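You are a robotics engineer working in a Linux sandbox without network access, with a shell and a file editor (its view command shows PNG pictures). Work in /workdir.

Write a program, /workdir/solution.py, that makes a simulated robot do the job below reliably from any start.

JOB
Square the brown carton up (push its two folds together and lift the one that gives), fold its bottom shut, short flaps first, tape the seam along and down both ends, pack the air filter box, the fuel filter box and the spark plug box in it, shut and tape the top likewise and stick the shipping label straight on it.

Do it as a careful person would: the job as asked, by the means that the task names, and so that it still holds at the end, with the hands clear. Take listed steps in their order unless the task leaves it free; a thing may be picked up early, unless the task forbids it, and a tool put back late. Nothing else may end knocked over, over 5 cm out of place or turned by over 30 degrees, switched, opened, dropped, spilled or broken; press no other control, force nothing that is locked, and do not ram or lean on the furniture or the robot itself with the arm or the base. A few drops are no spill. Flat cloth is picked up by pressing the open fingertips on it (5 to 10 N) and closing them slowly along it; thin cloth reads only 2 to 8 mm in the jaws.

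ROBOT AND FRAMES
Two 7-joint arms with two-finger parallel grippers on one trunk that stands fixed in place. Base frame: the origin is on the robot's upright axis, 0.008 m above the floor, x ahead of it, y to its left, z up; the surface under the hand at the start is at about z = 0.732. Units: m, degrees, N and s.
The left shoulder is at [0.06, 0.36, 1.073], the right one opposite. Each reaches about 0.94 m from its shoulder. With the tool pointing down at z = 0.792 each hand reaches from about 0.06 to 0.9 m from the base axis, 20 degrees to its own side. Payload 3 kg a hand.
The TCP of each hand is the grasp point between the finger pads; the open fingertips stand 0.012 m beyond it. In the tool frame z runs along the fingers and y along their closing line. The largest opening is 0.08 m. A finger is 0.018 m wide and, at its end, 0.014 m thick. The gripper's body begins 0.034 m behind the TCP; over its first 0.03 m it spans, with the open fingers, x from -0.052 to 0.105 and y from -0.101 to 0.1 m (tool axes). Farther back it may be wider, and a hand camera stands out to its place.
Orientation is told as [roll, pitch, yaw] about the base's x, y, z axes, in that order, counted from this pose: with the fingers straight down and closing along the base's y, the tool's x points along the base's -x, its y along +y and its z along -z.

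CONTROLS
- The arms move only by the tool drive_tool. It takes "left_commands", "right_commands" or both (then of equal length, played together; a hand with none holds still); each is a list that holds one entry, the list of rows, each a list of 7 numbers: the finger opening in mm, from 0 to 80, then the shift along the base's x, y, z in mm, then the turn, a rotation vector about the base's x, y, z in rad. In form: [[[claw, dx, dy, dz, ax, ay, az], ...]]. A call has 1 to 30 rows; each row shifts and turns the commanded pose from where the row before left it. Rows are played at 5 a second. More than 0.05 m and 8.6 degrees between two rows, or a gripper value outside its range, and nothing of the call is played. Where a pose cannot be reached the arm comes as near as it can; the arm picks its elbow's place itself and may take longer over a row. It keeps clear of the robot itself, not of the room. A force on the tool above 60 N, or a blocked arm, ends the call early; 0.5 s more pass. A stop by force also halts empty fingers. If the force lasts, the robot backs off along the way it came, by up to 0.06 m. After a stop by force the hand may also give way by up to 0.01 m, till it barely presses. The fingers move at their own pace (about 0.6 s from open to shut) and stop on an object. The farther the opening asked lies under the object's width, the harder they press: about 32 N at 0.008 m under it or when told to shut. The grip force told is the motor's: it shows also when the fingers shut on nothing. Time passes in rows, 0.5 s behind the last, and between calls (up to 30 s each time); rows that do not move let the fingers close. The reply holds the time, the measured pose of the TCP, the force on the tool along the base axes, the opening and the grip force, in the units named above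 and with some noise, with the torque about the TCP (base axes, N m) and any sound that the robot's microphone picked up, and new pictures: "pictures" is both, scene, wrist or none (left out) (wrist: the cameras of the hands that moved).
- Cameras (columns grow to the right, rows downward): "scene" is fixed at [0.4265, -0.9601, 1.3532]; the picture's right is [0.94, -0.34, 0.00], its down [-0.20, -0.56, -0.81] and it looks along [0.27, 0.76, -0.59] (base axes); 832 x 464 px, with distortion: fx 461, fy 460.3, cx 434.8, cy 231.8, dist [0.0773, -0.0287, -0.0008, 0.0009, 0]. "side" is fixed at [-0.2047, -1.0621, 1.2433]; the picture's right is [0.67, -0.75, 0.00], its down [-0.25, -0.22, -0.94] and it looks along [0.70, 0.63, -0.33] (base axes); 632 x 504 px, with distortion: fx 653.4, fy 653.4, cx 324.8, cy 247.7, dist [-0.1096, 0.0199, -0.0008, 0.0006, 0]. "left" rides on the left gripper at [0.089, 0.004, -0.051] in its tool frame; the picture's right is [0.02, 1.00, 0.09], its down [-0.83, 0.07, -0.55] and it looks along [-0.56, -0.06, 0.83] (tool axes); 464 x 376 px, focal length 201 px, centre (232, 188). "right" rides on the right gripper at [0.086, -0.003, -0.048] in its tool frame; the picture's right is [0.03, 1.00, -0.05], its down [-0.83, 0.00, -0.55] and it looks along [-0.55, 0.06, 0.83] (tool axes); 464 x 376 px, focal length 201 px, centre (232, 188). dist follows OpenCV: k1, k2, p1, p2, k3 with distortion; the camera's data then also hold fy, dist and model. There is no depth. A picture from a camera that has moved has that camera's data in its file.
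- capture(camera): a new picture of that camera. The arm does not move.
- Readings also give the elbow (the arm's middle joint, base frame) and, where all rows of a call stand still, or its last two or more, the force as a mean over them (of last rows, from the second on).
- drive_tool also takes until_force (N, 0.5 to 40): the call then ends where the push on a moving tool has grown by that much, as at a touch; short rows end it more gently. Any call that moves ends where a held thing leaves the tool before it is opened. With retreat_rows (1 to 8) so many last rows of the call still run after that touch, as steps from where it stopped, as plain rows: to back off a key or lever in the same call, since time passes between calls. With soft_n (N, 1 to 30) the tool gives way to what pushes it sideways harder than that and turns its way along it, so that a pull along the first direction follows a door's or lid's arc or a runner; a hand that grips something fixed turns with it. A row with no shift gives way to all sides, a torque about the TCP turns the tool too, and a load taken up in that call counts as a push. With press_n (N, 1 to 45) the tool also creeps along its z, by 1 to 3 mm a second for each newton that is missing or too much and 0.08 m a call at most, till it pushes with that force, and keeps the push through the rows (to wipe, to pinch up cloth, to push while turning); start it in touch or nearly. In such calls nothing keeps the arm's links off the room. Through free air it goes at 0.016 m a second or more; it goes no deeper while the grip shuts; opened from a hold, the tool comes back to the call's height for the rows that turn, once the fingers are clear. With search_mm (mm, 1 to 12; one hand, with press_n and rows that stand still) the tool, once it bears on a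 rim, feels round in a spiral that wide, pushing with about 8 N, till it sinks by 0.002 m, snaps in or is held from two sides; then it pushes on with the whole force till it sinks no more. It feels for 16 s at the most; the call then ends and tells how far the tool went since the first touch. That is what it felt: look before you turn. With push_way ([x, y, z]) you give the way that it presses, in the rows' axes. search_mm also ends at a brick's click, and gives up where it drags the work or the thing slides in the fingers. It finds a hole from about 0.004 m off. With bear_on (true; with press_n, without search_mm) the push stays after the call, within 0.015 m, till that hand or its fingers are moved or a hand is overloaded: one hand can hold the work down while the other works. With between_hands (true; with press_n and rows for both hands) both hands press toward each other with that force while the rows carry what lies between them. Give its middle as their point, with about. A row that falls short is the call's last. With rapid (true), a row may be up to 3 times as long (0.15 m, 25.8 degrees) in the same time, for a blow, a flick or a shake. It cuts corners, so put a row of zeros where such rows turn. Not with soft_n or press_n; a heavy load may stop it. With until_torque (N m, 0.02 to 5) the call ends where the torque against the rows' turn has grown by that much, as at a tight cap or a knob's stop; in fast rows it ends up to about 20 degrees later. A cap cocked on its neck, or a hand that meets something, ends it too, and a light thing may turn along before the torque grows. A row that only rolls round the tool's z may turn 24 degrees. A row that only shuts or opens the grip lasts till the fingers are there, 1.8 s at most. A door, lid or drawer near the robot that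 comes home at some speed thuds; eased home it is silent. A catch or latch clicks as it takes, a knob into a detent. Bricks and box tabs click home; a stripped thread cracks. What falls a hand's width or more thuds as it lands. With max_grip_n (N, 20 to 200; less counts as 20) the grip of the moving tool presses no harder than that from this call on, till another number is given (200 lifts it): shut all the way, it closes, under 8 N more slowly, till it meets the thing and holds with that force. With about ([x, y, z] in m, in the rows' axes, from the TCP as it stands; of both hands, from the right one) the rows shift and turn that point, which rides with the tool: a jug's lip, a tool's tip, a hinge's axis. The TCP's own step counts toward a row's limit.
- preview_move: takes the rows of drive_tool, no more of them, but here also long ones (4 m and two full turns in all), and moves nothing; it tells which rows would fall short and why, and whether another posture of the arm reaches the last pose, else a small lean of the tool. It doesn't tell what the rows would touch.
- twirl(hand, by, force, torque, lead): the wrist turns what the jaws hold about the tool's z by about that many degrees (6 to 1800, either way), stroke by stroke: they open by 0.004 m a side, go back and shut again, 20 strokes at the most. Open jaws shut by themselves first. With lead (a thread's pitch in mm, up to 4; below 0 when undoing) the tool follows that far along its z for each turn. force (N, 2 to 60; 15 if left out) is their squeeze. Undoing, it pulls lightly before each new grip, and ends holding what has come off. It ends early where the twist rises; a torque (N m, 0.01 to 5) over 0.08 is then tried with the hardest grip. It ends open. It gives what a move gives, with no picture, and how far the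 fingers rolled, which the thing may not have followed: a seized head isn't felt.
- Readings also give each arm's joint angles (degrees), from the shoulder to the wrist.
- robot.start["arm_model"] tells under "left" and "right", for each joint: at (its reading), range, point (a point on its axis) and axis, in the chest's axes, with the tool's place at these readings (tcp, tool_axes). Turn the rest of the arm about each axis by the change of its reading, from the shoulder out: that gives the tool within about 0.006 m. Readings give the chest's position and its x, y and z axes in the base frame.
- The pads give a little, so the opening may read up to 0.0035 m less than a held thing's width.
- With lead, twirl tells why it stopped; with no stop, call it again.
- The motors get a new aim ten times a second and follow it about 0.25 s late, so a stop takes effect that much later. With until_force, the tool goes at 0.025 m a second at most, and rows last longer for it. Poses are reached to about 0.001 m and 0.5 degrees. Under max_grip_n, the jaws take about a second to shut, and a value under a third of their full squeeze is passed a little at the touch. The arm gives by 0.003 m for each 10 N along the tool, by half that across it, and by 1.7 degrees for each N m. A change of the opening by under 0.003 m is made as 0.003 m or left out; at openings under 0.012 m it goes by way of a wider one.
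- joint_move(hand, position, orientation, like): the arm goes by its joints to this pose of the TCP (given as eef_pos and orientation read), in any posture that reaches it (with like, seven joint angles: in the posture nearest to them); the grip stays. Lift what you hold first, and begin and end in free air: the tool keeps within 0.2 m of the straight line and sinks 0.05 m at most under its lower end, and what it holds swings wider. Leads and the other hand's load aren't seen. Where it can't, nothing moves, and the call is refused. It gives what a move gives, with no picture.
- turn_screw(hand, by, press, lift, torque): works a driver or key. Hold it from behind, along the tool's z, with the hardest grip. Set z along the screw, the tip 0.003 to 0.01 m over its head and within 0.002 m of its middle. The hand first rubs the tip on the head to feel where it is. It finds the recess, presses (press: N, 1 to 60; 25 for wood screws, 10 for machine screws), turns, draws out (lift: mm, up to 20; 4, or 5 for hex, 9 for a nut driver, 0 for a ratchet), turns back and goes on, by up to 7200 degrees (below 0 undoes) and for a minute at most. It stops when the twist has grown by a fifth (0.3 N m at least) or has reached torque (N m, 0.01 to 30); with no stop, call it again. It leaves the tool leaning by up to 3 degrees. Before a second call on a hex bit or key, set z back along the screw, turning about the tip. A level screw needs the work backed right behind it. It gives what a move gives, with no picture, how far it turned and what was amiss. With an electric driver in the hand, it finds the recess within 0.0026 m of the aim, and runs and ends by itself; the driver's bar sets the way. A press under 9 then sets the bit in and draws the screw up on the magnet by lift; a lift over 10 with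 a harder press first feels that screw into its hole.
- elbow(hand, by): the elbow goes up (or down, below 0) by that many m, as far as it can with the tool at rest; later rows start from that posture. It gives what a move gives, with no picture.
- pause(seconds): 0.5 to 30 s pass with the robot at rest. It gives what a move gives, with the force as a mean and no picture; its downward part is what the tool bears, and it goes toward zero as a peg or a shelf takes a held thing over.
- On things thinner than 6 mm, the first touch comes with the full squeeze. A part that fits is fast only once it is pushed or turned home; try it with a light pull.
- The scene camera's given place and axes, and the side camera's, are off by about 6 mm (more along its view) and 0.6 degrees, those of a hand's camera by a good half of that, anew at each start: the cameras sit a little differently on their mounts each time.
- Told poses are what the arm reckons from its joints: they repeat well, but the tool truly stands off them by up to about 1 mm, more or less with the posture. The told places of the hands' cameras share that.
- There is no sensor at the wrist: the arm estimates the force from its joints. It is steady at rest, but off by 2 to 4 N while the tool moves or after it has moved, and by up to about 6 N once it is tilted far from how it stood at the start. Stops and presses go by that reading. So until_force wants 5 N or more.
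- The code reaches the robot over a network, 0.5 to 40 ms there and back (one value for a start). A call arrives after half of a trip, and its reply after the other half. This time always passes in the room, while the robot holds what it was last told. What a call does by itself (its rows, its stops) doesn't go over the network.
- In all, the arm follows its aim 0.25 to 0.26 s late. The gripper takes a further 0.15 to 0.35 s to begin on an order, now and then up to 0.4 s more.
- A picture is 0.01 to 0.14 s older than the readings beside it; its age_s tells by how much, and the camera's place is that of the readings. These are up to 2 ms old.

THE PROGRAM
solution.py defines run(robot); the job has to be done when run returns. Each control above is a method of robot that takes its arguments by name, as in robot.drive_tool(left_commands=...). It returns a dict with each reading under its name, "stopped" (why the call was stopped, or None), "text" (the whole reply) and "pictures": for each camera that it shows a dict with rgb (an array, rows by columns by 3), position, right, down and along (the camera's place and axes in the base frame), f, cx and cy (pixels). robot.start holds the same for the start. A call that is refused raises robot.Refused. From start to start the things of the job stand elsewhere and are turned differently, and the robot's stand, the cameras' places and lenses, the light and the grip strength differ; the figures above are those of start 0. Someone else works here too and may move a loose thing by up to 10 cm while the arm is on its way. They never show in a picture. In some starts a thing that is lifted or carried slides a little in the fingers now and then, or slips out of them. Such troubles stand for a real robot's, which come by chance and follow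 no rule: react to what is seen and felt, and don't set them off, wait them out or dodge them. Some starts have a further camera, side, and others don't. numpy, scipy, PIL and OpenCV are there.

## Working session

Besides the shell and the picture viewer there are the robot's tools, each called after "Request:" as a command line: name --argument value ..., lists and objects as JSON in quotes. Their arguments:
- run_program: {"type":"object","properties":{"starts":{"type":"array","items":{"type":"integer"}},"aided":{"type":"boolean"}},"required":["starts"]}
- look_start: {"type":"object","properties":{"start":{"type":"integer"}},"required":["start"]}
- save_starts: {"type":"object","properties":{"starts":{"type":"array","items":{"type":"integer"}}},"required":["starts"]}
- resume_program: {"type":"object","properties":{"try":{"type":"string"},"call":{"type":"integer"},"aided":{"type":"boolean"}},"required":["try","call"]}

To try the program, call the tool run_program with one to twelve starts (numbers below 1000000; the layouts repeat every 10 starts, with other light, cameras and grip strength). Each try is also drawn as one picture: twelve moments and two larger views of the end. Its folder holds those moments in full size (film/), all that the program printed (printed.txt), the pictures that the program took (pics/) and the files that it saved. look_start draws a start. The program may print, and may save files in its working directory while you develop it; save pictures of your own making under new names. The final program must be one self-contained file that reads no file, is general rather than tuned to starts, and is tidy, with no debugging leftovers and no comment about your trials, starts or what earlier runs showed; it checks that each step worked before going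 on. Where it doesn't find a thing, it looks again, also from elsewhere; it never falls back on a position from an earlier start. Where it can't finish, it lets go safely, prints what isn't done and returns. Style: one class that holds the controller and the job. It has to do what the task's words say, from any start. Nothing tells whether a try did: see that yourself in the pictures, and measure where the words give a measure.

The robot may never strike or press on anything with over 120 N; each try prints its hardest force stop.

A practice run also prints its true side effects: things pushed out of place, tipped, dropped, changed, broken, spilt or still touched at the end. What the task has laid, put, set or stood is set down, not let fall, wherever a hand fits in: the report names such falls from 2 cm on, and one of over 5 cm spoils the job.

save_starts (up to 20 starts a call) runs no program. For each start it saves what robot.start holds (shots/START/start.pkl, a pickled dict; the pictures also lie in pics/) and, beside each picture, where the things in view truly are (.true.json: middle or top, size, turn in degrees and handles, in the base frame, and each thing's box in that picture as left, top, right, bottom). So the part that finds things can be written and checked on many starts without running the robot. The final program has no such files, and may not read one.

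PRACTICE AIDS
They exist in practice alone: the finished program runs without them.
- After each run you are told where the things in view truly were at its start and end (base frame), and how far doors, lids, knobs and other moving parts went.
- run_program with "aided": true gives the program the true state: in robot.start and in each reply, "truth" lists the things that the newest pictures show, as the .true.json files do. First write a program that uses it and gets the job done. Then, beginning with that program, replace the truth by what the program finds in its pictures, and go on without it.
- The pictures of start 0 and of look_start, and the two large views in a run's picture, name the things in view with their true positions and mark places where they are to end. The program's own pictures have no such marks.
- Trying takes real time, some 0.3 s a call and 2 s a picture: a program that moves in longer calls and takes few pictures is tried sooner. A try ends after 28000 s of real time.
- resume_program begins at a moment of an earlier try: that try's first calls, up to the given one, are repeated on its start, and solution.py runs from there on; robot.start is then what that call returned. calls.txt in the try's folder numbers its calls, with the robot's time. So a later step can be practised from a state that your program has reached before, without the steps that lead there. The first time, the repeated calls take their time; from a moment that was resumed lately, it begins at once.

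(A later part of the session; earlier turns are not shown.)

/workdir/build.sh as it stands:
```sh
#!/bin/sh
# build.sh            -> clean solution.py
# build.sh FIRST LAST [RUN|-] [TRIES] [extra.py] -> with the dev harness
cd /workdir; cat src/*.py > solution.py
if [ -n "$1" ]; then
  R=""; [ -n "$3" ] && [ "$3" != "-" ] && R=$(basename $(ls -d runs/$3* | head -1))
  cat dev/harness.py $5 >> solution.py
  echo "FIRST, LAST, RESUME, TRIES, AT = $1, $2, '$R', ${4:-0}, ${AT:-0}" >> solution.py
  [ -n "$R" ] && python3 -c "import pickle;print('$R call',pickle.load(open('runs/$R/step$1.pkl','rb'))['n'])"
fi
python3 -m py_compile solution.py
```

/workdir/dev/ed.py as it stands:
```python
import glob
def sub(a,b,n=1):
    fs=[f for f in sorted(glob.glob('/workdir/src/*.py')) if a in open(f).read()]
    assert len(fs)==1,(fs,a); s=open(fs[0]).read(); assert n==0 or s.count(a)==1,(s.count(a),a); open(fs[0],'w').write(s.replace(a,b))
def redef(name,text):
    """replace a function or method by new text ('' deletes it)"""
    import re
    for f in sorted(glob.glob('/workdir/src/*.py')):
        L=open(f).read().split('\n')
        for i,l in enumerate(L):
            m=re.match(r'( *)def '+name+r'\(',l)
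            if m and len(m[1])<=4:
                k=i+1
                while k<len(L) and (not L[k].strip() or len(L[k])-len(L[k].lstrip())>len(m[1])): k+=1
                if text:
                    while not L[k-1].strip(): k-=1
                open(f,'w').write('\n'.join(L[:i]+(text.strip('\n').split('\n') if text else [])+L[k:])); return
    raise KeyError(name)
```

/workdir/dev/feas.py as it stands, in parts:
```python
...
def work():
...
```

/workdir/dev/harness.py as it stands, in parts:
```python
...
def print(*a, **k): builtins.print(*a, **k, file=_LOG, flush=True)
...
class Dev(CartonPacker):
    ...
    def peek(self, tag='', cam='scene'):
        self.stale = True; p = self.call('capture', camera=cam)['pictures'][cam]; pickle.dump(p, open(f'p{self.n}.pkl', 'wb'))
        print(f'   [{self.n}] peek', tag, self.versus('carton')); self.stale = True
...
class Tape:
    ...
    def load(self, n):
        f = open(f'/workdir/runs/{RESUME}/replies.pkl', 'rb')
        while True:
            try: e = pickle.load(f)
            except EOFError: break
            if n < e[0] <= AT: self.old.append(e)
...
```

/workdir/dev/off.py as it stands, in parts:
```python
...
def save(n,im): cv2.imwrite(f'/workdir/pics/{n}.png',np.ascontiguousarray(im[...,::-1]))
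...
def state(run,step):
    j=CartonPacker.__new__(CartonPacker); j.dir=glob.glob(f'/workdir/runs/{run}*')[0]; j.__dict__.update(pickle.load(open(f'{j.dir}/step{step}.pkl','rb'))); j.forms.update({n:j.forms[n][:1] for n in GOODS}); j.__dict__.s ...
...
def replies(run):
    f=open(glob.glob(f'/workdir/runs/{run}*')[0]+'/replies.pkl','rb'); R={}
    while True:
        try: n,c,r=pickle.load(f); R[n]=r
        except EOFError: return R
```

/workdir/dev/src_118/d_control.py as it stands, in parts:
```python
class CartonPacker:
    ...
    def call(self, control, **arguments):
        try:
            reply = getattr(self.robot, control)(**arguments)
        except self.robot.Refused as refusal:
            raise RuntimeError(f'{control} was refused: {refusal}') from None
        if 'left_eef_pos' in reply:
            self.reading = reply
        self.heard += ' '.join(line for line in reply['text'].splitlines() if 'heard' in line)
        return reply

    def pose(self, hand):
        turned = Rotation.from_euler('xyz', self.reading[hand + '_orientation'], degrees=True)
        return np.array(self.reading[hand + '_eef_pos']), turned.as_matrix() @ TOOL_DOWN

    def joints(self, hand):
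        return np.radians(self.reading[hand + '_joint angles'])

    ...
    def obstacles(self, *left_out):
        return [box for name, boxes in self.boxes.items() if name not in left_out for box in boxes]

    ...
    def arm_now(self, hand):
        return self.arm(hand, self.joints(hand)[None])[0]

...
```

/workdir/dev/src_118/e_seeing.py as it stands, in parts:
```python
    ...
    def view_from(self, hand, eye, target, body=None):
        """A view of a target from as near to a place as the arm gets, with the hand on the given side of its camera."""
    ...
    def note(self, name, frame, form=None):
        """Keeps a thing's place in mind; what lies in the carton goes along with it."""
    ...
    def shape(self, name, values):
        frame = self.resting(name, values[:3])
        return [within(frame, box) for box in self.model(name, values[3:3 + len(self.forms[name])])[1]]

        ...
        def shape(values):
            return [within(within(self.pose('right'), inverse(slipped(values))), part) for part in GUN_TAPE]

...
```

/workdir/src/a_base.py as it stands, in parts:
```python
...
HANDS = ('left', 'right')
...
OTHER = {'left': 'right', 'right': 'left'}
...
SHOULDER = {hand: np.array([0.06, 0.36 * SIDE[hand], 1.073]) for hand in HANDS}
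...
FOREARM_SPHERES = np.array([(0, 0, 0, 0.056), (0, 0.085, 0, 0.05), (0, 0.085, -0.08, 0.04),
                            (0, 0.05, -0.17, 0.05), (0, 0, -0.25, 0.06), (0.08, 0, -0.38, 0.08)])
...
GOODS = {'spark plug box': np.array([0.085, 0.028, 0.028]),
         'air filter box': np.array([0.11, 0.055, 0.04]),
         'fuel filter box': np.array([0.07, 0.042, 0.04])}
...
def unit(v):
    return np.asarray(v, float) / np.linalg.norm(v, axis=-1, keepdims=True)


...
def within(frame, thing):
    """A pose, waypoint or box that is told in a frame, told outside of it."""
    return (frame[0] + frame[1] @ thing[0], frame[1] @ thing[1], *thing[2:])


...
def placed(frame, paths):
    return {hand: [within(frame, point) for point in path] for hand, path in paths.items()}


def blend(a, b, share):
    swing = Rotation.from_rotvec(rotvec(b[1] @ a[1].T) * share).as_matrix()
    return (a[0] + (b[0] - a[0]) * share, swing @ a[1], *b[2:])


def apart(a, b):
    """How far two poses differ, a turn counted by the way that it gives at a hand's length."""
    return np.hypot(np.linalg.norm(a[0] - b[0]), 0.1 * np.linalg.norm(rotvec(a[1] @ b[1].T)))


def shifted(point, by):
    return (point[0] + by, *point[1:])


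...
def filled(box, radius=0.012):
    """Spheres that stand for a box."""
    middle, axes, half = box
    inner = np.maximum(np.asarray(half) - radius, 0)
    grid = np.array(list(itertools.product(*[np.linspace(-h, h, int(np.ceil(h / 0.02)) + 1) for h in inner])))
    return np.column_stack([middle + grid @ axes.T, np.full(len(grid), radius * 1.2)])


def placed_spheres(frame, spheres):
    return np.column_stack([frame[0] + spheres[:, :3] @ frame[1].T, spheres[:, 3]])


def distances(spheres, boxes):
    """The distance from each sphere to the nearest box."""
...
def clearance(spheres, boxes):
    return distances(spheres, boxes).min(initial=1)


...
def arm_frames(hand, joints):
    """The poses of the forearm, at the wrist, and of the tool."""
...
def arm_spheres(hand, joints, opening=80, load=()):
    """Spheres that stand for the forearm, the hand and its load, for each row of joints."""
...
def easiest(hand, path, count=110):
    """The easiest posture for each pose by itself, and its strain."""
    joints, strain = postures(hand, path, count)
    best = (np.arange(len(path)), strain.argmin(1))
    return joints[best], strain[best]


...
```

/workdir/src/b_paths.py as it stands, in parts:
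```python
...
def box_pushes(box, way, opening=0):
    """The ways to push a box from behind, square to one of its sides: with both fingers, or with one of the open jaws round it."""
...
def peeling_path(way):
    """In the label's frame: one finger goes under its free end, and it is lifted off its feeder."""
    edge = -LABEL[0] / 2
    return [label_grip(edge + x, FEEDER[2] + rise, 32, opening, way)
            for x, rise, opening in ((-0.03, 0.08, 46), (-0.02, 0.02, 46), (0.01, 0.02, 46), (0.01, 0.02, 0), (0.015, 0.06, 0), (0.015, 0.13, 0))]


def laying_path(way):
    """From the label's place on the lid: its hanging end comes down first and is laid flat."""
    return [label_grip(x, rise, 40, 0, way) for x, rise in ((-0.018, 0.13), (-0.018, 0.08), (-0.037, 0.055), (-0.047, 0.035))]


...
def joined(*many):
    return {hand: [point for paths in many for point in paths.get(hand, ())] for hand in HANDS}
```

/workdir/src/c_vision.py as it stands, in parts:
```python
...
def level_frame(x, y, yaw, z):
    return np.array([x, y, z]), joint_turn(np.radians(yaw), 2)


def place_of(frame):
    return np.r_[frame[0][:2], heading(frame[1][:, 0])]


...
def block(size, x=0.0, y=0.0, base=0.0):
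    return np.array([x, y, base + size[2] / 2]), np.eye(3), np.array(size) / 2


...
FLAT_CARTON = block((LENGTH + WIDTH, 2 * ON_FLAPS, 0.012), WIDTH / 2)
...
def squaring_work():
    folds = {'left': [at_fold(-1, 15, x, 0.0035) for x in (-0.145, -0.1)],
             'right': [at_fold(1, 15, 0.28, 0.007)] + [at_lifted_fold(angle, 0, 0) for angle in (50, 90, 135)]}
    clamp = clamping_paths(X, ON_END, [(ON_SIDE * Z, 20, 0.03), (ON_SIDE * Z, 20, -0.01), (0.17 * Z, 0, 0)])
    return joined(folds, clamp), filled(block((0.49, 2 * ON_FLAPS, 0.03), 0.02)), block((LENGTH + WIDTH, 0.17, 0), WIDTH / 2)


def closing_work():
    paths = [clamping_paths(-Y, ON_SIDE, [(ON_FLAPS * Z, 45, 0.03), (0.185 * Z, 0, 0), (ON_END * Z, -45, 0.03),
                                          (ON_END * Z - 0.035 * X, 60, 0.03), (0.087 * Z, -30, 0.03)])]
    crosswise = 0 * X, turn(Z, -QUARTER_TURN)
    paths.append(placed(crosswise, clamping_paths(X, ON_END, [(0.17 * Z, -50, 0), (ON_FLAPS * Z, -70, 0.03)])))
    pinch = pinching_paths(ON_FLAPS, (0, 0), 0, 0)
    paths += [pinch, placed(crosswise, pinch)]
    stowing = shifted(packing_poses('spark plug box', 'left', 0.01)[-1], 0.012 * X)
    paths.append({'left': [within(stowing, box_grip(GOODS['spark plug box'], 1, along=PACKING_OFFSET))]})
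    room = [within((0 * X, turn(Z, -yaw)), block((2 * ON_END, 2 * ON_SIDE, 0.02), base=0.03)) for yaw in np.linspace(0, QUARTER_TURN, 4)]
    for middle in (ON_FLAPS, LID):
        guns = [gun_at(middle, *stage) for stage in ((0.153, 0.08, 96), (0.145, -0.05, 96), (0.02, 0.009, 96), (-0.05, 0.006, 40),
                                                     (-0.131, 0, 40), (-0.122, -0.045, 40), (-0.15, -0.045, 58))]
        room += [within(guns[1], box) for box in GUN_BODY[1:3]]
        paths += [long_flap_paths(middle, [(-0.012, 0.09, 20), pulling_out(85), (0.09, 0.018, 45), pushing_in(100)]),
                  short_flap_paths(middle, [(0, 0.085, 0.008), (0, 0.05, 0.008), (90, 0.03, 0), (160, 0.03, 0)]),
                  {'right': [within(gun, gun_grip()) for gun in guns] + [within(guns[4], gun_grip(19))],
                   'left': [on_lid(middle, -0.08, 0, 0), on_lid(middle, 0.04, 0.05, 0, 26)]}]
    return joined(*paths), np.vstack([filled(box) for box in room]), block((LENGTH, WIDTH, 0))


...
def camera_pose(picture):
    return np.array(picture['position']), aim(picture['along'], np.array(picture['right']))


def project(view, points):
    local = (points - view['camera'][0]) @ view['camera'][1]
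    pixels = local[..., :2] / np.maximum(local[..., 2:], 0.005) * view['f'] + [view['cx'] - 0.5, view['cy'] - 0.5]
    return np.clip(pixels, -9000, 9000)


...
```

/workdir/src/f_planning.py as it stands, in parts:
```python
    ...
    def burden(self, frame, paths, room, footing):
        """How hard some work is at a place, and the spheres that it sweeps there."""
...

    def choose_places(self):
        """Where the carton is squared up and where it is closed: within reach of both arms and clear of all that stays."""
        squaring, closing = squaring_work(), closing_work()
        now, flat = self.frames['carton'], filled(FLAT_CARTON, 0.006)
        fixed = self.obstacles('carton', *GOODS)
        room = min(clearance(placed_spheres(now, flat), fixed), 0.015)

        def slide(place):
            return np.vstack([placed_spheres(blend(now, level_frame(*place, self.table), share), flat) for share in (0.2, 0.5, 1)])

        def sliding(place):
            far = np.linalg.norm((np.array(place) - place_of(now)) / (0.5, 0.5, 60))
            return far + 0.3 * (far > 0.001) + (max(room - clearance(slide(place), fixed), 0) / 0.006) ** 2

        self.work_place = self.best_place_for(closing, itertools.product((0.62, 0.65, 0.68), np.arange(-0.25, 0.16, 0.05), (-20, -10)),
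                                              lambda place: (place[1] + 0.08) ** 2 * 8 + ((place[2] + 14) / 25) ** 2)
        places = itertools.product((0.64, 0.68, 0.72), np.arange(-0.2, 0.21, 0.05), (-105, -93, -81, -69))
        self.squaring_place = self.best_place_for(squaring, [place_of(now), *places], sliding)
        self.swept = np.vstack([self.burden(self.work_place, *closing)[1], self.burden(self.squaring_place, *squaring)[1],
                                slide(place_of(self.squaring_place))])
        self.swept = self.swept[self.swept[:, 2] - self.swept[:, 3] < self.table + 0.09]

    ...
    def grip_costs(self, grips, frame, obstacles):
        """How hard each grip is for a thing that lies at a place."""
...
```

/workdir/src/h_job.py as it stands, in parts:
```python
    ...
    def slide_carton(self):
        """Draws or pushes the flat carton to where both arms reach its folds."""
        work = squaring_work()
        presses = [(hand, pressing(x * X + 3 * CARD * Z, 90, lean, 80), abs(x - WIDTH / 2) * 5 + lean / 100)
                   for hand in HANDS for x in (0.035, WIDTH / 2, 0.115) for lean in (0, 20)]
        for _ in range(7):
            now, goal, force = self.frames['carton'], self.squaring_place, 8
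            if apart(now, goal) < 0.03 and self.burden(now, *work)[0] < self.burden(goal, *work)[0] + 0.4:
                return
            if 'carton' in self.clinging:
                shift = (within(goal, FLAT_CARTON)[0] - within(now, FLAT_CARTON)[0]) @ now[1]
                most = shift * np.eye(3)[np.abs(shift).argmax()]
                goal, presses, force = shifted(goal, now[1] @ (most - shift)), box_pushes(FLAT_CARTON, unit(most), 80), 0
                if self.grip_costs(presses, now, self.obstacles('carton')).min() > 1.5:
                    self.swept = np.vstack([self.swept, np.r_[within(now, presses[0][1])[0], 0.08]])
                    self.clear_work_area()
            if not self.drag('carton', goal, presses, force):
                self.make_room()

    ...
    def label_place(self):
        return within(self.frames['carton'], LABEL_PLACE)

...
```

View /workdir/runs/114_start111/film.png

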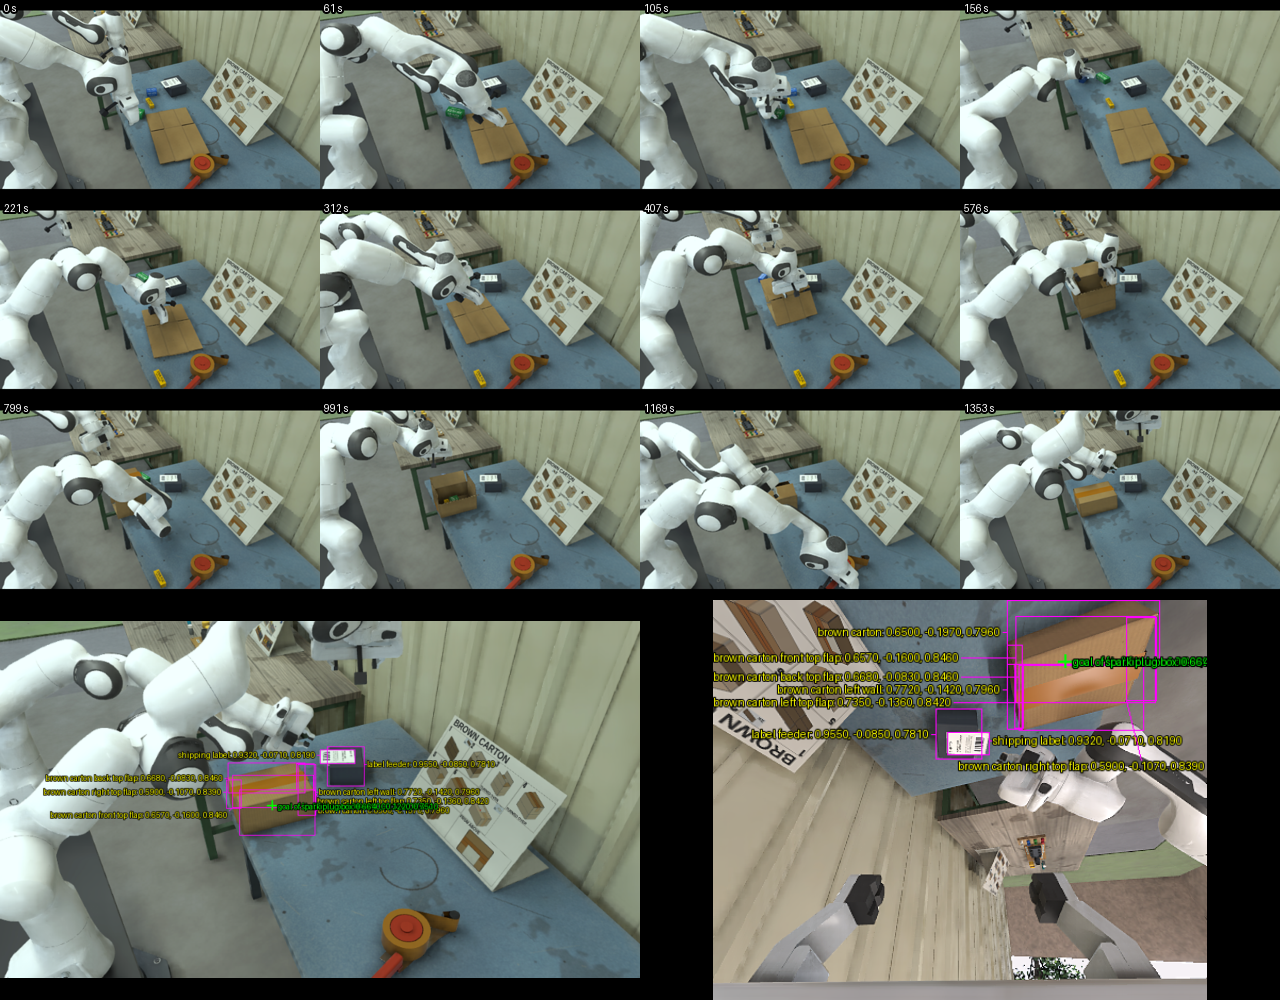

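```bash
cd /workdir && sed -n 1,74p src/c_vision.py | grep -v "^$" | sed -n 1,80p; cat > dev/sl.py <<'E'
exec(open('/workdir/dev/off.py').read())
RUNS=['118_start110','114_start111','114_start112','114_start113','118_start114','118_start115','118_start116','114_start107','114_start118','114_start119','111_start101','100_start38']
def slack(frame,work):
    o=[]
    for h,p in placed(frame,work[0]).items():
        q,s=easiest(h,p); o.append(round((0.7193-np.linalg.norm(arm_frames(h,q)[0][0]-SHOULDER[h],axis=1).max())*1000))
    return o
for r in RUNS:
    j=state(r,1); j.choose_places()
    print(r[-3:],place_of(j.frames['carton']),'sq',place_of(j.squaring_place),slack(j.squaring_place,squaring_work()),'%.2f'%j.burden(j.squaring_place,*squaring_work())[0],'cl',place_of(j.work_place),slack(j.work_place,closing_work()),'%.2f'%j.burden(j.work_place,*closing_work())[0])
E
python3 dev/sl.py
```

```text
# ---------------------------------------------------------------- shapes, as lists of boxes
def level_frame(x, y, yaw, z):
    return np.array([x, y, z]), joint_turn(np.radians(yaw), 2)
def place_of(frame):
    return np.r_[frame[0][:2], heading(frame[1][:, 0])]
def carton_tube(angle, upper, lower):
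    """Walls and flaps round the z axis. The flaps' angles go: long at -y, short at +x, long at +y, short at -x."""
    ahead = np.array([cos(angle), sin(angle), 0])
    corner, panels = -LENGTH / 2 * X - WIDTH / 2 * ahead, []
    for i, (along, size) in enumerate(((X, LENGTH), (ahead, WIDTH), (-X, LENGTH), (-ahead, WIDTH))):
        out, crease = np.array([along[1], -along[0], 0]), SHORT_CREASE if i % 2 else LONG_CREASE
        middle = corner + size / 2 * along + CARD / 2 * out
        panels.append((middle, np.array([along, out, Z]).T, np.array([size / 2, CARD / 2, crease])))
        for up, folded in ((Z, upper[i]), (-Z, lower[i])):
            span, face = cos(folded) * up - sin(folded) * out, cos(folded) * out + sin(folded) * up
            panels.append((middle + crease * up + FLAP / 2 * span, np.array([along, face, span]).T,
                           np.array([size / 2 - 0.003 * (i % 2), CARD / 2, FLAP / 2])))
        corner = corner + size * along
    return panels
def lying_carton(angle):
    frame = WIDTH / 2 * (cos(angle) * X + sin(angle) * Z) + CARD * Z, turn(X, 90)
    return [within(frame, panel) for panel in carton_tube(angle, [0] * 4, [0] * 4)]
def standing_carton(middle, angle, flaps):
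    """The height of its middle tells how it stands: on its open top flaps, on its far end or on its bottom."""
    frame = middle * Z, turn(Y, 90 * (middle == ON_END))
    return [within(frame, panel) for panel in carton_tube(angle, flaps, [90 * (middle == LID)] * 4)]
def block(size, x=0.0, y=0.0, base=0.0):
    return np.array([x, y, base + size[2] / 2]), np.eye(3), np.array(size) / 2
def drum(middle, radius, half, count=8):
    size = np.array([radius, radius * np.tan(np.pi / 2 / count), half])
    return [(middle, turn(Z, 180 * i / count), size) for i in range(count)]
GUN_HANDLE = block((0.126, 0.0215, 0.028), 0.005, base=GUN_HEIGHT - 0.014)
GUN_RED_PARTS = [GUN_HANDLE, *drum(GUN_ROLL + 0.0232 * Z, 0.0377, 0.0002)]
GUN_TAPE = [*drum(GUN_ROLL, 0.054, 0.024), *drum(GUN_ROLLER, ROLLER_RADIUS, 0.024, 4),
            (np.array([0.2017, 0.009, GUN_HEIGHT]), turn(Z, -63), np.array([0.05, 0.0003, 0.024]))]
GUN_PLATE = [block((0.102, 0.06, 0.003), 0.108, 0.011), (np.array([0.187, -0.004, 0.002]), turn(Z, -27), np.array([0.05, 0.015, 0.002]))]
GUN_BODY = [GUN_HANDLE, block((0.09, 0.05, 0.058), 0.205, -0.02),
            *[(GUN_ROLL, turn(Z, a), np.array([0.056, 0.023, GUN_HEIGHT])) for a in range(0, 180, 45)]]
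LABEL_SHEET, HANGING_LABEL = block(LABEL + 0.0002 * Z), block((0.08, LABEL[1], 0.1), -0.017, base=-0.1)
WAITING_LABEL = shifted(LABEL_SHEET, (FEEDER[2] - 0.0005) * Z)
FEEDER_BODY = block(FEEDER, LABEL_OVERHANG)
LABEL_PLACE = 0.025 * Y + 2 * LID * Z, np.eye(3)
PEELING_ROOM = block((0.17, 0.07, 0.1), -LABEL[0] / 2 - 0.085)
BOARD_FACE = within((0 * X, turn(Y, 30)), block((0.004, 0.42, 0.32)))
FLAT_CARTON = block((LENGTH + WIDTH, 2 * ON_FLAPS, 0.012), WIDTH / 2)
# ---------------------------------------------------------------- the room that work takes
# Each is told by its outermost poses, the spheres round what is moved, and the box that the table has to bear.
def squaring_work():
    folds = {'left': [at_fold(-1, 15, x, 0.0035) for x in (-0.145, -0.1)],
             'right': [at_fold(1, 15, 0.28, 0.007)] + [at_lifted_fold(angle, 0, 0) for angle in (50, 90, 135)]}
    clamp = clamping_paths(X, ON_END, [(ON_SIDE * Z, 20, 0.03), (ON_SIDE * Z, 20, -0.01), (0.17 * Z, 0, 0)])
    return joined(folds, clamp), filled(block((0.49, 2 * ON_FLAPS, 0.03), 0.02)), block((LENGTH + WIDTH, 0.17, 0), WIDTH / 2)
110 [  0.658  -0.335 -96.889] sq [  0.618  -0.237 -78.5  ] [103, 82] 0.09 cl [ 0.627 -0.15  -5.   ] [19, 33] 1.14
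111 [   0.755   -0.375 -107.476] sq [  0.713  -0.2   -95.5  ] [18, 109] 0.06 cl [ 0.65  -0.125 -7.5  ] [13, 19] 1.03
112 [   0.737   -0.038 -106.79 ] sq [  0.705   0.013 -98.   ] [70, 70] 0.12 cl [  0.672  -0.025 -10.   ] [35, 2] 0.77
113 [   0.74     0.001 -103.624] sq [  0.687   0.013 -98.   ] [88, 86] 0.03 cl [  0.672  -0.075 -12.5  ] [10, 15] 0.44
114 [  0.716  -0.126 -92.931] sq [  0.688  -0.075 -88.5  ] [111, 116] 0.10 cl [ 0.657 -0.012 -7.5  ] [57, 5] 0.48
115 [  0.698  -0.16  -58.623] sq [  0.68   -0.062 -69.   ] [161, 20] 0.02 cl [  0.672  -0.012 -12.5  ] [37, 1] 1.52
116 [  0.703  -0.137 -85.713] sq [  0.68  -0.1  -83.5 ] [119, 94] 0.03 cl [  0.65   -0.088 -10.   ] [26, 27] 0.45
107 [  0.724  -0.033 -81.766] sq [  0.687  -0.037 -83.5  ] [136, 91] 0.03 cl [ 0.657 -0.013 -7.5  ] [56, 6] 1.17
118 [  0.661  -0.296 -68.648] sq [  0.672  -0.137 -69.   ] [136, 17] 0.03 cl [  0.635  -0.113 -12.5  ] [22, 48] 0.32
119 [  0.72   -0.078 -84.087] sq [  0.647  -0.05  -88.5  ] [154, 149] 0.04 cl [ 0.657 -0.087 -7.5  ] [23, 13] 0.72
101 [   0.754   -0.372 -107.696] sq [  0.648  -0.213 -95.5  ] [64, 157] 0.03 cl [ 0.65  -0.125 -7.5  ] [12, 19] 1.03
t38 [  0.661  -0.297 -68.373] sq [  0.672  -0.137 -69.   ] [136, 17] 0.03 cl [  0.635  -0.113 -12.5  ] [22, 48] 0.32
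```

```bash
cd /workdir && cat >> dev/sl.py <<'E'
    if len(sys.argv)>1:
      for h,p in placed(j.work_place,closing_work()[0]).items():
        q,s=easiest(h,p); k=np.argsort(-s)[:3]; d=0.7193-np.linalg.norm(arm_frames(h,q)[0][0]-SHOULDER[h],axis=1); m=np.argsort(d)[:3]
        print('    ',h,k,s[k],np.degrees(q[k[0]]).round(),m,(d[m]*1000).round())
E
python3 dev/sl.py 1 | grep -A2 "^115\|^110\|^107\|^112\|^111"
```

```text
110 [  0.658  -0.335 -96.889] sq [  0.618  -0.237 -78.5  ] [103, 82] 0.09 cl [ 0.627 -0.15  -5.   ] [19, 33] 1.14
     left [9 2 1] [0.208 0.039 0.011] [ 48.  72. -24.  53.  63.  78. 104.] [ 9 29 19] [19. 76. 76.]
     right [37 22 21] [0.526 0.49  0.452] [ 66. -19. -58. 166. 102.  63. -31.] [17 33 34] [33. 41. 45.]
111 [   0.755   -0.375 -107.476] sq [  0.713  -0.2   -95.5  ] [18, 109] 0.06 cl [ 0.65  -0.125 -7.5  ] [13, 19] 1.03
     left [9 4 0] [0.196 0.044 0.018] [ 41.  73. -17.  48.  54.  81. 104.] [ 9 29 19] [13. 64. 65.]
     right [ 6 40 21] [0.409 0.319 0.314] [ -9.  61.  -3.  73.  66. 112. 110.] [17 33 34] [19. 28. 34.]
112 [   0.737   -0.038 -106.79 ] sq [  0.705   0.013 -98.   ] [70, 70] 0.12 cl [  0.672  -0.025 -10.   ] [35, 2] 0.77
     left [6 0 3] [0.112 0.056 0.05 ] [ 27.  46. -26. 109. 106.  99. 101.] [9 2 4] [35. 74. 74.]
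     right [ 6 16 17] [0.58  0.361 0.338] [ -7.  60.   7.  76.  68.  99. 113.] [16 32 17] [2. 3. 3.]
--
115 [  0.698  -0.16  -58.623] sq [  0.68   -0.062 -69.   ] [161, 20] 0.02 cl [  0.672  -0.012 -12.5  ] [37, 1] 1.52
     left [6 5 0] [0.087 0.034 0.02 ] [-10.  45.  14. 106.  82.  80. 101.] [9 4 2] [37. 61. 63.]
     right [16 32  6] [0.596 0.503 0.409] [  20.   70.    9.   32.   -3.   87. -143.] [16 32 17] [ 1.  1. 10.]
--
107 [  0.724  -0.033 -81.766] sq [  0.687  -0.037 -83.5  ] [136, 91] 0.03 cl [ 0.657 -0.013 -7.5  ] [56, 6] 1.17
     left [ 6  3 26] [0.06  0.051 0.02 ] [ 28.  44. -27. 115. 107.  99.  98.] [9 2 4] [56. 99. 99.]
     right [ 6 17 34] [0.582 0.184 0.097] [ -7.  61.   8.  75.  65.  99. 113.] [17 16 32] [6. 8. 9.]
```

```bash
cd /workdir && python3 - <<'E'
exec(open('/workdir/dev/ed.py').read())
sub("""    return joined(folds, clamp), filled(block((0.49""","""    spare_reach = placed((0.03 * Y, np.eye(3)), folds)
    return joined(folds, spare_reach, clamp), filled(block((0.49""")
sub("""def closing_work():""","""def sliding_room(start, end):
    flat = filled(FLAT_CARTON, 0.006)
    return np.vstack([placed_spheres(blend(start, end, share), flat) for share in (0.2, 0.5, 1)])


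def closing_work():""")
sub("""        now, flat = self.frames['carton'], filled(FLAT_CARTON, 0.006)
        fixed = self.obstacles('carton', *GOODS)
        room = min(clearance(placed_spheres(now, flat), fixed), 0.015)

        def slide(place):
            return np.vstack([placed_spheres(blend(now, level_frame(*place, self.table), share), flat) for share in (0.2, 0.5, 1)])

""","""        now = self.frames['carton']

""")
sub("""(max(room - clearance(slide(place), fixed), 0) / 0.006) ** 2
""","""self.scraping(level_frame(*place, self.table))
""")
sub("slide(place_of(self.squaring_place))])","sliding_room(now, self.squaring_place)])")
sub("""    def choose_places(self):""",'''    def scraping(self, goal):
        """How much nearer than it should the flat carton comes to the things that stay, as it slides to a place."""
        now, fixed = self.frames['carton'], self.obstacles('carton', *GOODS)
        room = min(clearance(sliding_room(now, now), fixed), 0.015)
        return (max(room - clearance(sliding_room(now, goal), fixed), 0) / 0.006) ** 2

    def next_push(self, goal):
        """The longest clear push along one of the flat carton's sides toward a place: its way, and where it ends."""
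        now = self.frames['carton']
        shift = (within(goal, FLAT_CARTON)[0] - within(now, FLAT_CARTON)[0]) @ now[1]
        pushes = [(leg, shifted(goal, now[1] @ (leg - shift))) for axis in (X, Y) for leg in np.outer((1, 0.7, 0.4), shift * axis)]
        leg, end = min(pushes, key=lambda push: 0.1 * self.scraping(push[1]) - np.linalg.norm(push[0]))
        return unit(leg), end

    def choose_places(self):''')
sub("""            if apart(now, goal) < 0.03 and self.burden(now, *work)[0] < self.burden(goal, *work)[0] + 0.4:
""","""            if apart(now, goal) < (0.03 if self.burden(now, *work)[0] < self.burden(goal, *work)[0] + 0.4 else 0.015):
""")
sub("""                shift = (within(goal, FLAT_CARTON)[0] - within(now, FLAT_CARTON)[0]) @ now[1]
                most = shift * np.eye(3)[np.abs(shift).argmax()]
                goal, presses, force = shifted(goal, now[1] @ (most - shift)), box_pushes(FLAT_CARTON, unit(most), 80), 0
""","""                way, goal = self.next_push(goal)
                presses, force = box_pushes(FLAT_CARTON, way, 80), 0
""")
E
time python3 dev/sl.py | cut -c1-100; python3 - <<'E'
exec(open('/workdir/dev/off.py').read())
j=state('114_start111',2); j.note('carton',level_frame(.75,-.308,-108.3,j.table)); j.choose_places(); print(place_of(j.squaring_place))
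for i in range(3):
    w,g=j.next_push(j.squaring_place); print(w,place_of(g),j.scraping(g), j.grip_costs(box_pushes(FLAT_CARTON,w,80),j.frames['carton'],j.obstacles('carton')).min()); j.note('carton',g)
E
```

```text
110 [  0.658  -0.335 -96.889] sq [  0.625  -0.237 -73.5  ] [90, 51] 0.21 cl [ 0.627 -0.15  -5.   ] [
111 [   0.755   -0.375 -107.476] sq [  0.632  -0.237 -95.5  ] [38, 163] 0.03 cl [ 0.65  -0.125 -7.5 
112 [   0.737   -0.038 -106.79 ] sq [  0.695  -0.037 -95.5  ] [73, 76] 0.14 cl [  0.672  -0.025 -10.
113 [   0.74     0.001 -103.624] sq [  0.665   0.025 -98.   ] [107, 75] 0.06 cl [  0.672  -0.075 -12
114 [  0.716  -0.126 -92.931] sq [  0.68   -0.075 -83.5  ] [106, 97] 0.04 cl [ 0.657 -0.012 -7.5  ] 
115 [  0.698  -0.16  -58.623] sq [  0.68   -0.062 -69.   ] [143, 20] 0.02 cl [  0.672  -0.012 -12.5 
116 [  0.703  -0.137 -85.713] sq [  0.68  -0.1  -83.5 ] [96, 94] 0.03 cl [  0.65   -0.088 -10.   ] [
107 [  0.724  -0.033 -81.766] sq [  0.687  -0.012 -83.5  ] [118, 67] 0.03 cl [ 0.657 -0.013 -7.5  ] 
118 [  0.661  -0.296 -68.648] sq [  0.672  -0.137 -69.   ] [119, 17] 0.03 cl [  0.635  -0.113 -12.5 
119 [  0.72   -0.078 -84.087] sq [  0.647   0.025 -81.   ] [171, 83] 0.10 cl [ 0.657 -0.087 -7.5  ] 
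101 [   0.754   -0.372 -107.696] sq [  0.632  -0.237 -95.5  ] [38, 163] 0.04 cl [ 0.65  -0.125 -7.5 
t38 [  0.661  -0.297 -68.373] sq [  0.672  -0.137 -69.   ] [119, 17] 0.03 cl [  0.635  -0.113 -12.5 
[  0.632  -0.237 -95.5  ]
[-0. -1.  0.] [  0.622  -0.268 -95.5  ] 0.0 0.20007317962943913
[-1.  0.  0.] [  0.625  -0.236 -95.5  ] 0.0 1.0330343217779629e-05
[-0.  1.  0.] [  0.632  -0.237 -95.5  ] 0.0 7.002679814027745e-06
real	0m14.921s
user	0m14.836s
sys	0m0.048s
```

```bash
cd /workdir && cat > dev/pl.py <<'E'
exec(open('/workdir/dev/off.py').read())
import re
for run in sys.argv[1:]:
    j=state(run,19); print(run[-3:],place_of(j.frames['carton']),place_of(j.frames['feeder']),end=' ')
    for hand,way in itertools.product(HANDS,(1,-1)):
        print(hand[0],way,np.round([j.grip_costs([(hand,p,0) for p in path],f,j.obstacles(n)).max() for n,f,path in (('feeder',j.frames['feeder'],peeling_path(way)),('carton',j.label_place(),laying_path(way)))],1),end=' ')
    R=replies(run); print(); out=[]
    for n in range(j.n+1,j.n+14):
        if n in R and isinstance(R[n],dict) and 'left_eef_pos' in R[n]:
            j.reading=R[n]; out+=[(round(clearance(j.arm_now(h),j.boxes['carton'])*1000),h,n,distances(j.arm_now(h),j.boxes['carton']).argmin(),np.degrees(j.joints(h)).round()) for h in HANDS]
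    print('    ',*min(out,key=lambda o:o[0]))
E
python3 dev/pl.py 114_start118 114_start111 100_start38 111_start101 114_start112 114_start113 114_start119 111_start105 111_start106 097_start20
```

```text
118 [ 0.64   0.121 -8.997] [ 0.905 -0.04   0.194] l 1 [0. 0.] l -1 [0.1 0. ] r 1 [0.1 0. ] r -1 [0.1 0. ] 
     41 left 616 7 [ 30.  71.  -8.  50. -74.  20.   5.]
111 [  0.662  -0.122 -10.951] [  0.932  -0.072 -31.436] l 1 [inf  0.] l -1 [inf  0.] r 1 [inf 0.1] r -1 [inf 0.1] 
     25 left 598 16 [  23.   91.   12.   27.    3.    5. -107.]
t38 [  0.639   0.129 -11.55 ] [ 0.905 -0.04   0.546] l 1 [0.  0.1] l -1 [0.1 0.1] r 1 [0.1 0. ] r -1 [0.1 0. ] 
     44 right 535 15 [  18.   65.    4.   61. -101.   18.   19.]
101 [ 0.68   0.063 -8.294] [ 0.918 -0.122 -7.65 ] l 1 [inf  0.] l -1 [inf  0.] r 1 [0.1 0. ] r -1 [0.1 0. ] 
     43 right 590 16 [ 17.  62.  -2.  66. -99.  19.  24.]
112 [  0.681  -0.032 -16.232] [ 0.933  0.181 11.331] l 1 [0.1 0. ] l -1 [0.1 0. ] r 1 [inf  0.] r -1 [inf  0.] 
     78 left 534 7 [  18.   48.   -6.   81. -100.   19.   28.]
113 [  0.675  -0.073 -14.492] [ 0.911  0.197 -3.127] l 1 [0. 0.] l -1 [0. 0.] r 1 [inf 0.1] r -1 [inf  0.] 
     81 left 557 6 [  6.  30.  29. 105. -98.  22.   9.]
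119 [  0.663  -0.09  -11.277] [0.841 0.238 1.747] l 1 [0.1 0. ] l -1 [0.1 0. ] r 1 [inf 0.1] r -1 [inf 0.1] 
     85 left 676 6 [ 12.  29.  25. 105. -96.  26.  13.]
105 [  0.68  -0.01 -17.84] [ 0.904  0.224 -5.067] l 1 [0.2 0. ] l -1 [0.2 0. ] r 1 [inf  0.] r -1 [inf  0.] 
     83 left 559 6 [  -1.   27.   28.  108. -108.   14.   13.]
106 [  0.653  -0.099 -11.651] [  0.858   0.216 -22.381] l 1 [0.3 0. ] l -1 [0. 0.] r 1 [inf  0.] r -1 [inf 0.1] 
     85 left 511 6 [ -13.   42.   59.  107. -108.   43.    8.]
t20 [ 0.635 -0.152 -4.778] [  0.796  -0.023 -28.699] l 1 [0.5 0. ] l -1 [0.4 0.1] r 1 [0.  0.1] r -1 [0. 0.] 
     13 right 637 17 [ 32.  56.   4.  78. -83.  52.  33.]
```

```bash
cd /workdir && cat > dev/x8.py <<'E'
def trial(self):
    self.reading = self.robot.start
    for cam in ('scene', 'side', 'right'):
        try: self.peek('', cam)
        except RuntimeError: pass
    self.aimed = {h: (*self.pose(h), 46) for h in HANDS}
    self.retire = lambda *a: None
    self.view_from('right', np.array([0.66, -0.3, 0.93]), np.array([0.62, 0.1, 0.9]))
    del self.retire
Dev.steps = lambda self: [('x', lambda: trial(self))] * 23
E
./build.sh 19 19 114_start118 1 dev/x8.py; ls runs/114_start118/film; python3 - <<'E'
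exec(open('/workdir/dev/off.py').read())
# views in which the other arm shows most
best=[]
for run in ('114_start118','114_start119'):
  j=state(run,19)
  for f in glob.glob(j.dir+'/v*.pkl'):
    v=pickle.load(open(f,'rb')); S=arm_spheres(OTHER[v['hand']],v['other'][None])[0][:4]; v['camera']=v['told']
    p=project(v,S[:,:3]); d=((S[:,:3]-v['told'][0])@v['told'][1])[:,2]
    if (d>0.15).all() and (p>10).all() and (p<[454,366]).all(): best.append((d.mean(),run,v['n'],v['hand'],np.degrees(v['other'][4]).round()))
print(sorted(best)[:30])
E
```

```text
114_start118 call 608
00_0s.png
01_45s.png
02_102s.png
03_148s.png
04_212s.png
05_293s.png
06_480s.png
07_669s.png
08_835s.png
09_983s.png
10_1223s.png
11_1383s.png
[(np.float64(0.43977925163286474), '114_start119', 339, 'left', np.float64(86.0)), (np.float64(0.44617355395544467), '114_start118', 353, 'left', np.float64(96.0)), (np.float64(0.45761404791126997), '114_start119', 322, 'left', np.float64(92.0)), (np.float64(0.5142492123313738), '114_start118', 210, 'left', np.float64(71.0)), (np.float64(0.52869652686805), '114_start119', 181, 'left', np.float64(59.0))]
```

Request:
resume_program --try "114_start118" --call 616 --aided true

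```text
start 118: the program ran to its end; ended at 1323 s after 6 calls; force stops 0; side effects: none; picture: runs/122_start118/film.png
truly, at the start (base frame, m): brown carton middle [0.662, -0.298, 0.745], turned -69.0 degrees; air filter box middle [0.61, 0.009, 0.763], turned 96.0 degrees; brown carton inside top [0.62, -0.315, 0.822], turned -69.0 degrees; fuel filter box middle [0.884, -0.201, 0.763], turned -73.0 degrees; spark plug box middle [0.716, -0.054, 0.757], turned -37.0 degrees; shipping label middle [0.905, -0.04, 0.819], turned -90.0 degrees; brown carton left bottom flap middle [0.57, -0.297, 0.752], turned to 0.0 degrees (shut 90.0, open 0.0); brown carton front bottom flap middle [0.579, -0.331, 0.745], turned to 0.0 degrees (shut 90.0, open 0.0); brown carton left wall middle [0.649, -0.266, 0.752], turned to 2.0 degrees (shut 90.0, open 0.0); brown carton back bottom flap middle [0.634, -0.47, 0.754], turned to 0.0 degrees (shut 90.0, open 0.0); brown carton left top flap middle [0.728, -0.234, 0.752], turned to 0.0 degrees (shut 90.0, open 0.0); brown carton right bottom flap middle [0.65, -0.501, 0.748], turned to -0.0 degrees (shut 90.0, open 0.0); brown carton front top flap middle [0.744, -0.266, 0.745], turned to 0.0 degrees (shut 90.0, open 0.0); brown carton back wall middle [0.716, -0.438, 0.754], turned to 178.0 degrees (shut 90.0, open 0.0)
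truly, at the end (base frame, m): brown carton middle [0.631, 0.045, 0.796], turned 171.0 degrees; air filter box middle [0.647, 0.117, 0.766], turned 81.0 degrees; brown carton inside top [0.643, 0.121, 0.751], turned 171.0 degrees; fuel filter box middle [0.648, 0.119, 0.805], turned -99.0 degrees; spark plug box middle [0.588, 0.128, 0.764], turned -102.0 degrees; shipping label middle [0.905, -0.04, 0.819], turned -90.0 degrees; label feeder middle [0.931, -0.04, 0.781], turned -90.0 degrees; brown carton left wall middle [0.752, 0.104, 0.796], turned to 88.6 degrees (shut 90.0, open 0.0); brown carton left top flap middle [0.714, 0.109, 0.842], turned to 90.7 degrees (shut 90.0, open 0.0); brown carton left bottom flap middle [0.714, 0.109, 0.75], turned to 91.9 degrees (shut 90.0, open 0.0); brown carton front top flap middle [0.637, 0.082, 0.846], turned to 90.3 degrees (shut 90.0, open 0.0); brown carton front bottom flap middle [0.637, 0.082, 0.745], turned to 90.0 degrees (shut 90.0, open 0.0); brown carton back top flap middle [0.646, 0.159, 0.846], turned to 90.4 degrees (shut 90.0, open 0.0); brown carton back bottom flap middle [0.646, 0.159, 0.745], turned to 90.0 degrees (shut 90.0, open 0.0); brown carton back wall middle [0.651, 0.197, 0.796], turned to 91.4 degrees (shut 90.0, open 0.0); brown carton right top flap middle [0.568, 0.133, 0.84], turned to 94.5 degrees (shut 90.0, open 0.0)
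truly, parts that move: brown carton left bottom flap turns from 90 (shut) to 0 (open) degrees: 0 at the start, 0 to 156.4 on the way, 91.9 at the end; brown carton front bottom flap turns from 90 (shut) to 0 (open) degrees: 0 at the start, -88 to 90.6 on the way, 90 at the end; brown carton left wall turns from 90 (shut) to 0 (open) degrees: 2 at the start, 2 to 135 on the way, 88.6 at the end; brown carton back bottom flap turns from 90 (shut) to 0 (open) degrees: 0 at the start, -87.6 to 90.4 on the way, 90 at the end; brown carton left top flap turns from 90 (shut) to 0 (open) degrees: 0 at the start, -1.5 to 146.7 on the way, 90.7 at the end; brown carton right bottom flap turns from 90 (shut) to 0 (open) degrees: -0 at the start, -0 to 145.5 on the way, 89.7 at the end; brown carton front top flap turns from 90 (shut) to 0 (open) degrees: 0 at the start, -87.8 to 90.4 on the way, 90.3 at the end; brown carton back wall turns from 90 (shut) to 0 (open) degrees: 178 at the start, 45 to 178 on the way, 91.4 at the end
```

```bash
cd /workdir && cat runs/122_start118/log.txt | cut -c1-160; python3 - <<'E'
exec(open('/workdir/dev/off.py').read())
j=state('122_start118',19); ims=[]
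v=pickle.load(open(glob.glob(j.dir+'/v*.pkl')[0],'rb')); S=arm_spheres('left',v['other'][None])[0]; print(np.degrees(v['other']))
for f in sorted(glob.glob(j.dir+'/[pv][0-9]*.pkl')):
    p=pickle.load(open(f,'rb')); p['camera']=camera_pose(p); im=p['rgb'].copy()
    for s in S[[0,1,2,3,4,5,20,21,22]]:
        d=((s[:3]-p['camera'][0])@p['camera'][1])[2]
        if d>0.05: cv2.circle(im,project(p,s[None,:3])[0].round().astype(int).tolist(),int(p['f']*s[3]/d),(255,0,255),1)
    ims.append(cv2.resize(im,(int(im.shape[1]*464/im.shape[0]),464)))
save('o2',np.hstack([ims[0],ims[-1]]))
E
```

```text
STEP 19 x (call 608, t 1302, cpu 1)
   [609] peek  true th 88.6 at [ 0.8 -0.1 51.8] yaw 0.2 tilt 0.0 flaps [90, 91, 90, 94]
   [610] peek  true th 88.6 at [ 0.8 -0.1 51.8] yaw 0.2 tilt 0.0 flaps [90, 91, 90, 94]
   [611] peek  true th 88.6 at [ 0.8 -0.1 51.8] yaw 0.2 tilt 0.0 flaps [90, 91, 90, 94]
   [612] joint_move F4  ['the left forearm leant on something, up to 15 N']
END (call 614, t 1322, cpu 1)
[ 30.3  71.3  -7.7  49.8 -74.1  20.1   5.2]
```

View /workdir/pics/o2.png

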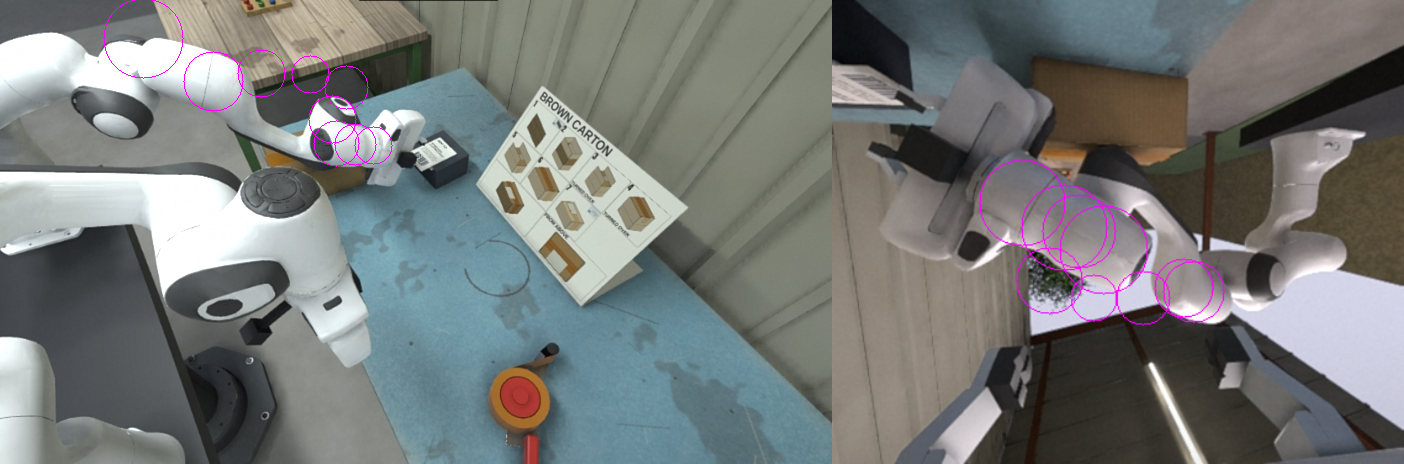

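```bash
cd /workdir && python3 - <<'E'
exec(open('/workdir/dev/off.py').read())
FOREARM_SPHERES[:,1]*=-1
ims=[]
def ov(p,qs):
    p['camera']=camera_pose(p); im=p['rgb'].copy()
    for h,q in qs.items():
      for s in arm_spheres(h,q[None])[0][[0,1,2,3,4,5,19,20,21,22]]:
        d=((s[:3]-p['camera'][0])@p['camera'][1])[2]
        if d>0.05: cv2.circle(im,project(p,s[None,:3])[0].round().astype(int).tolist(),int(p['f']*s[3]/d),(255,0,255) if h=='left' else (0,200,0),1)
    ims.append(cv2.resize(im,(int(im.shape[1]*464/im.shape[0]),464)))
j=state('114_start118',19); R=replies('114_start118'); j.reading=R[616]
ov(pickle.load(open('runs/122_start118/p610.pkl','rb')),{h:j.joints(h) for h in HANDS})
v=pickle.load(open(j.dir+'/v353.pkl','rb')); ov(v,{'right':v['other']})
v=pickle.load(open('runs/122_start118/v614.pkl','rb')); ov(v,{'left':v['other']})
save('o2',np.hstack(ims))
E
```

```text
(no output)
```

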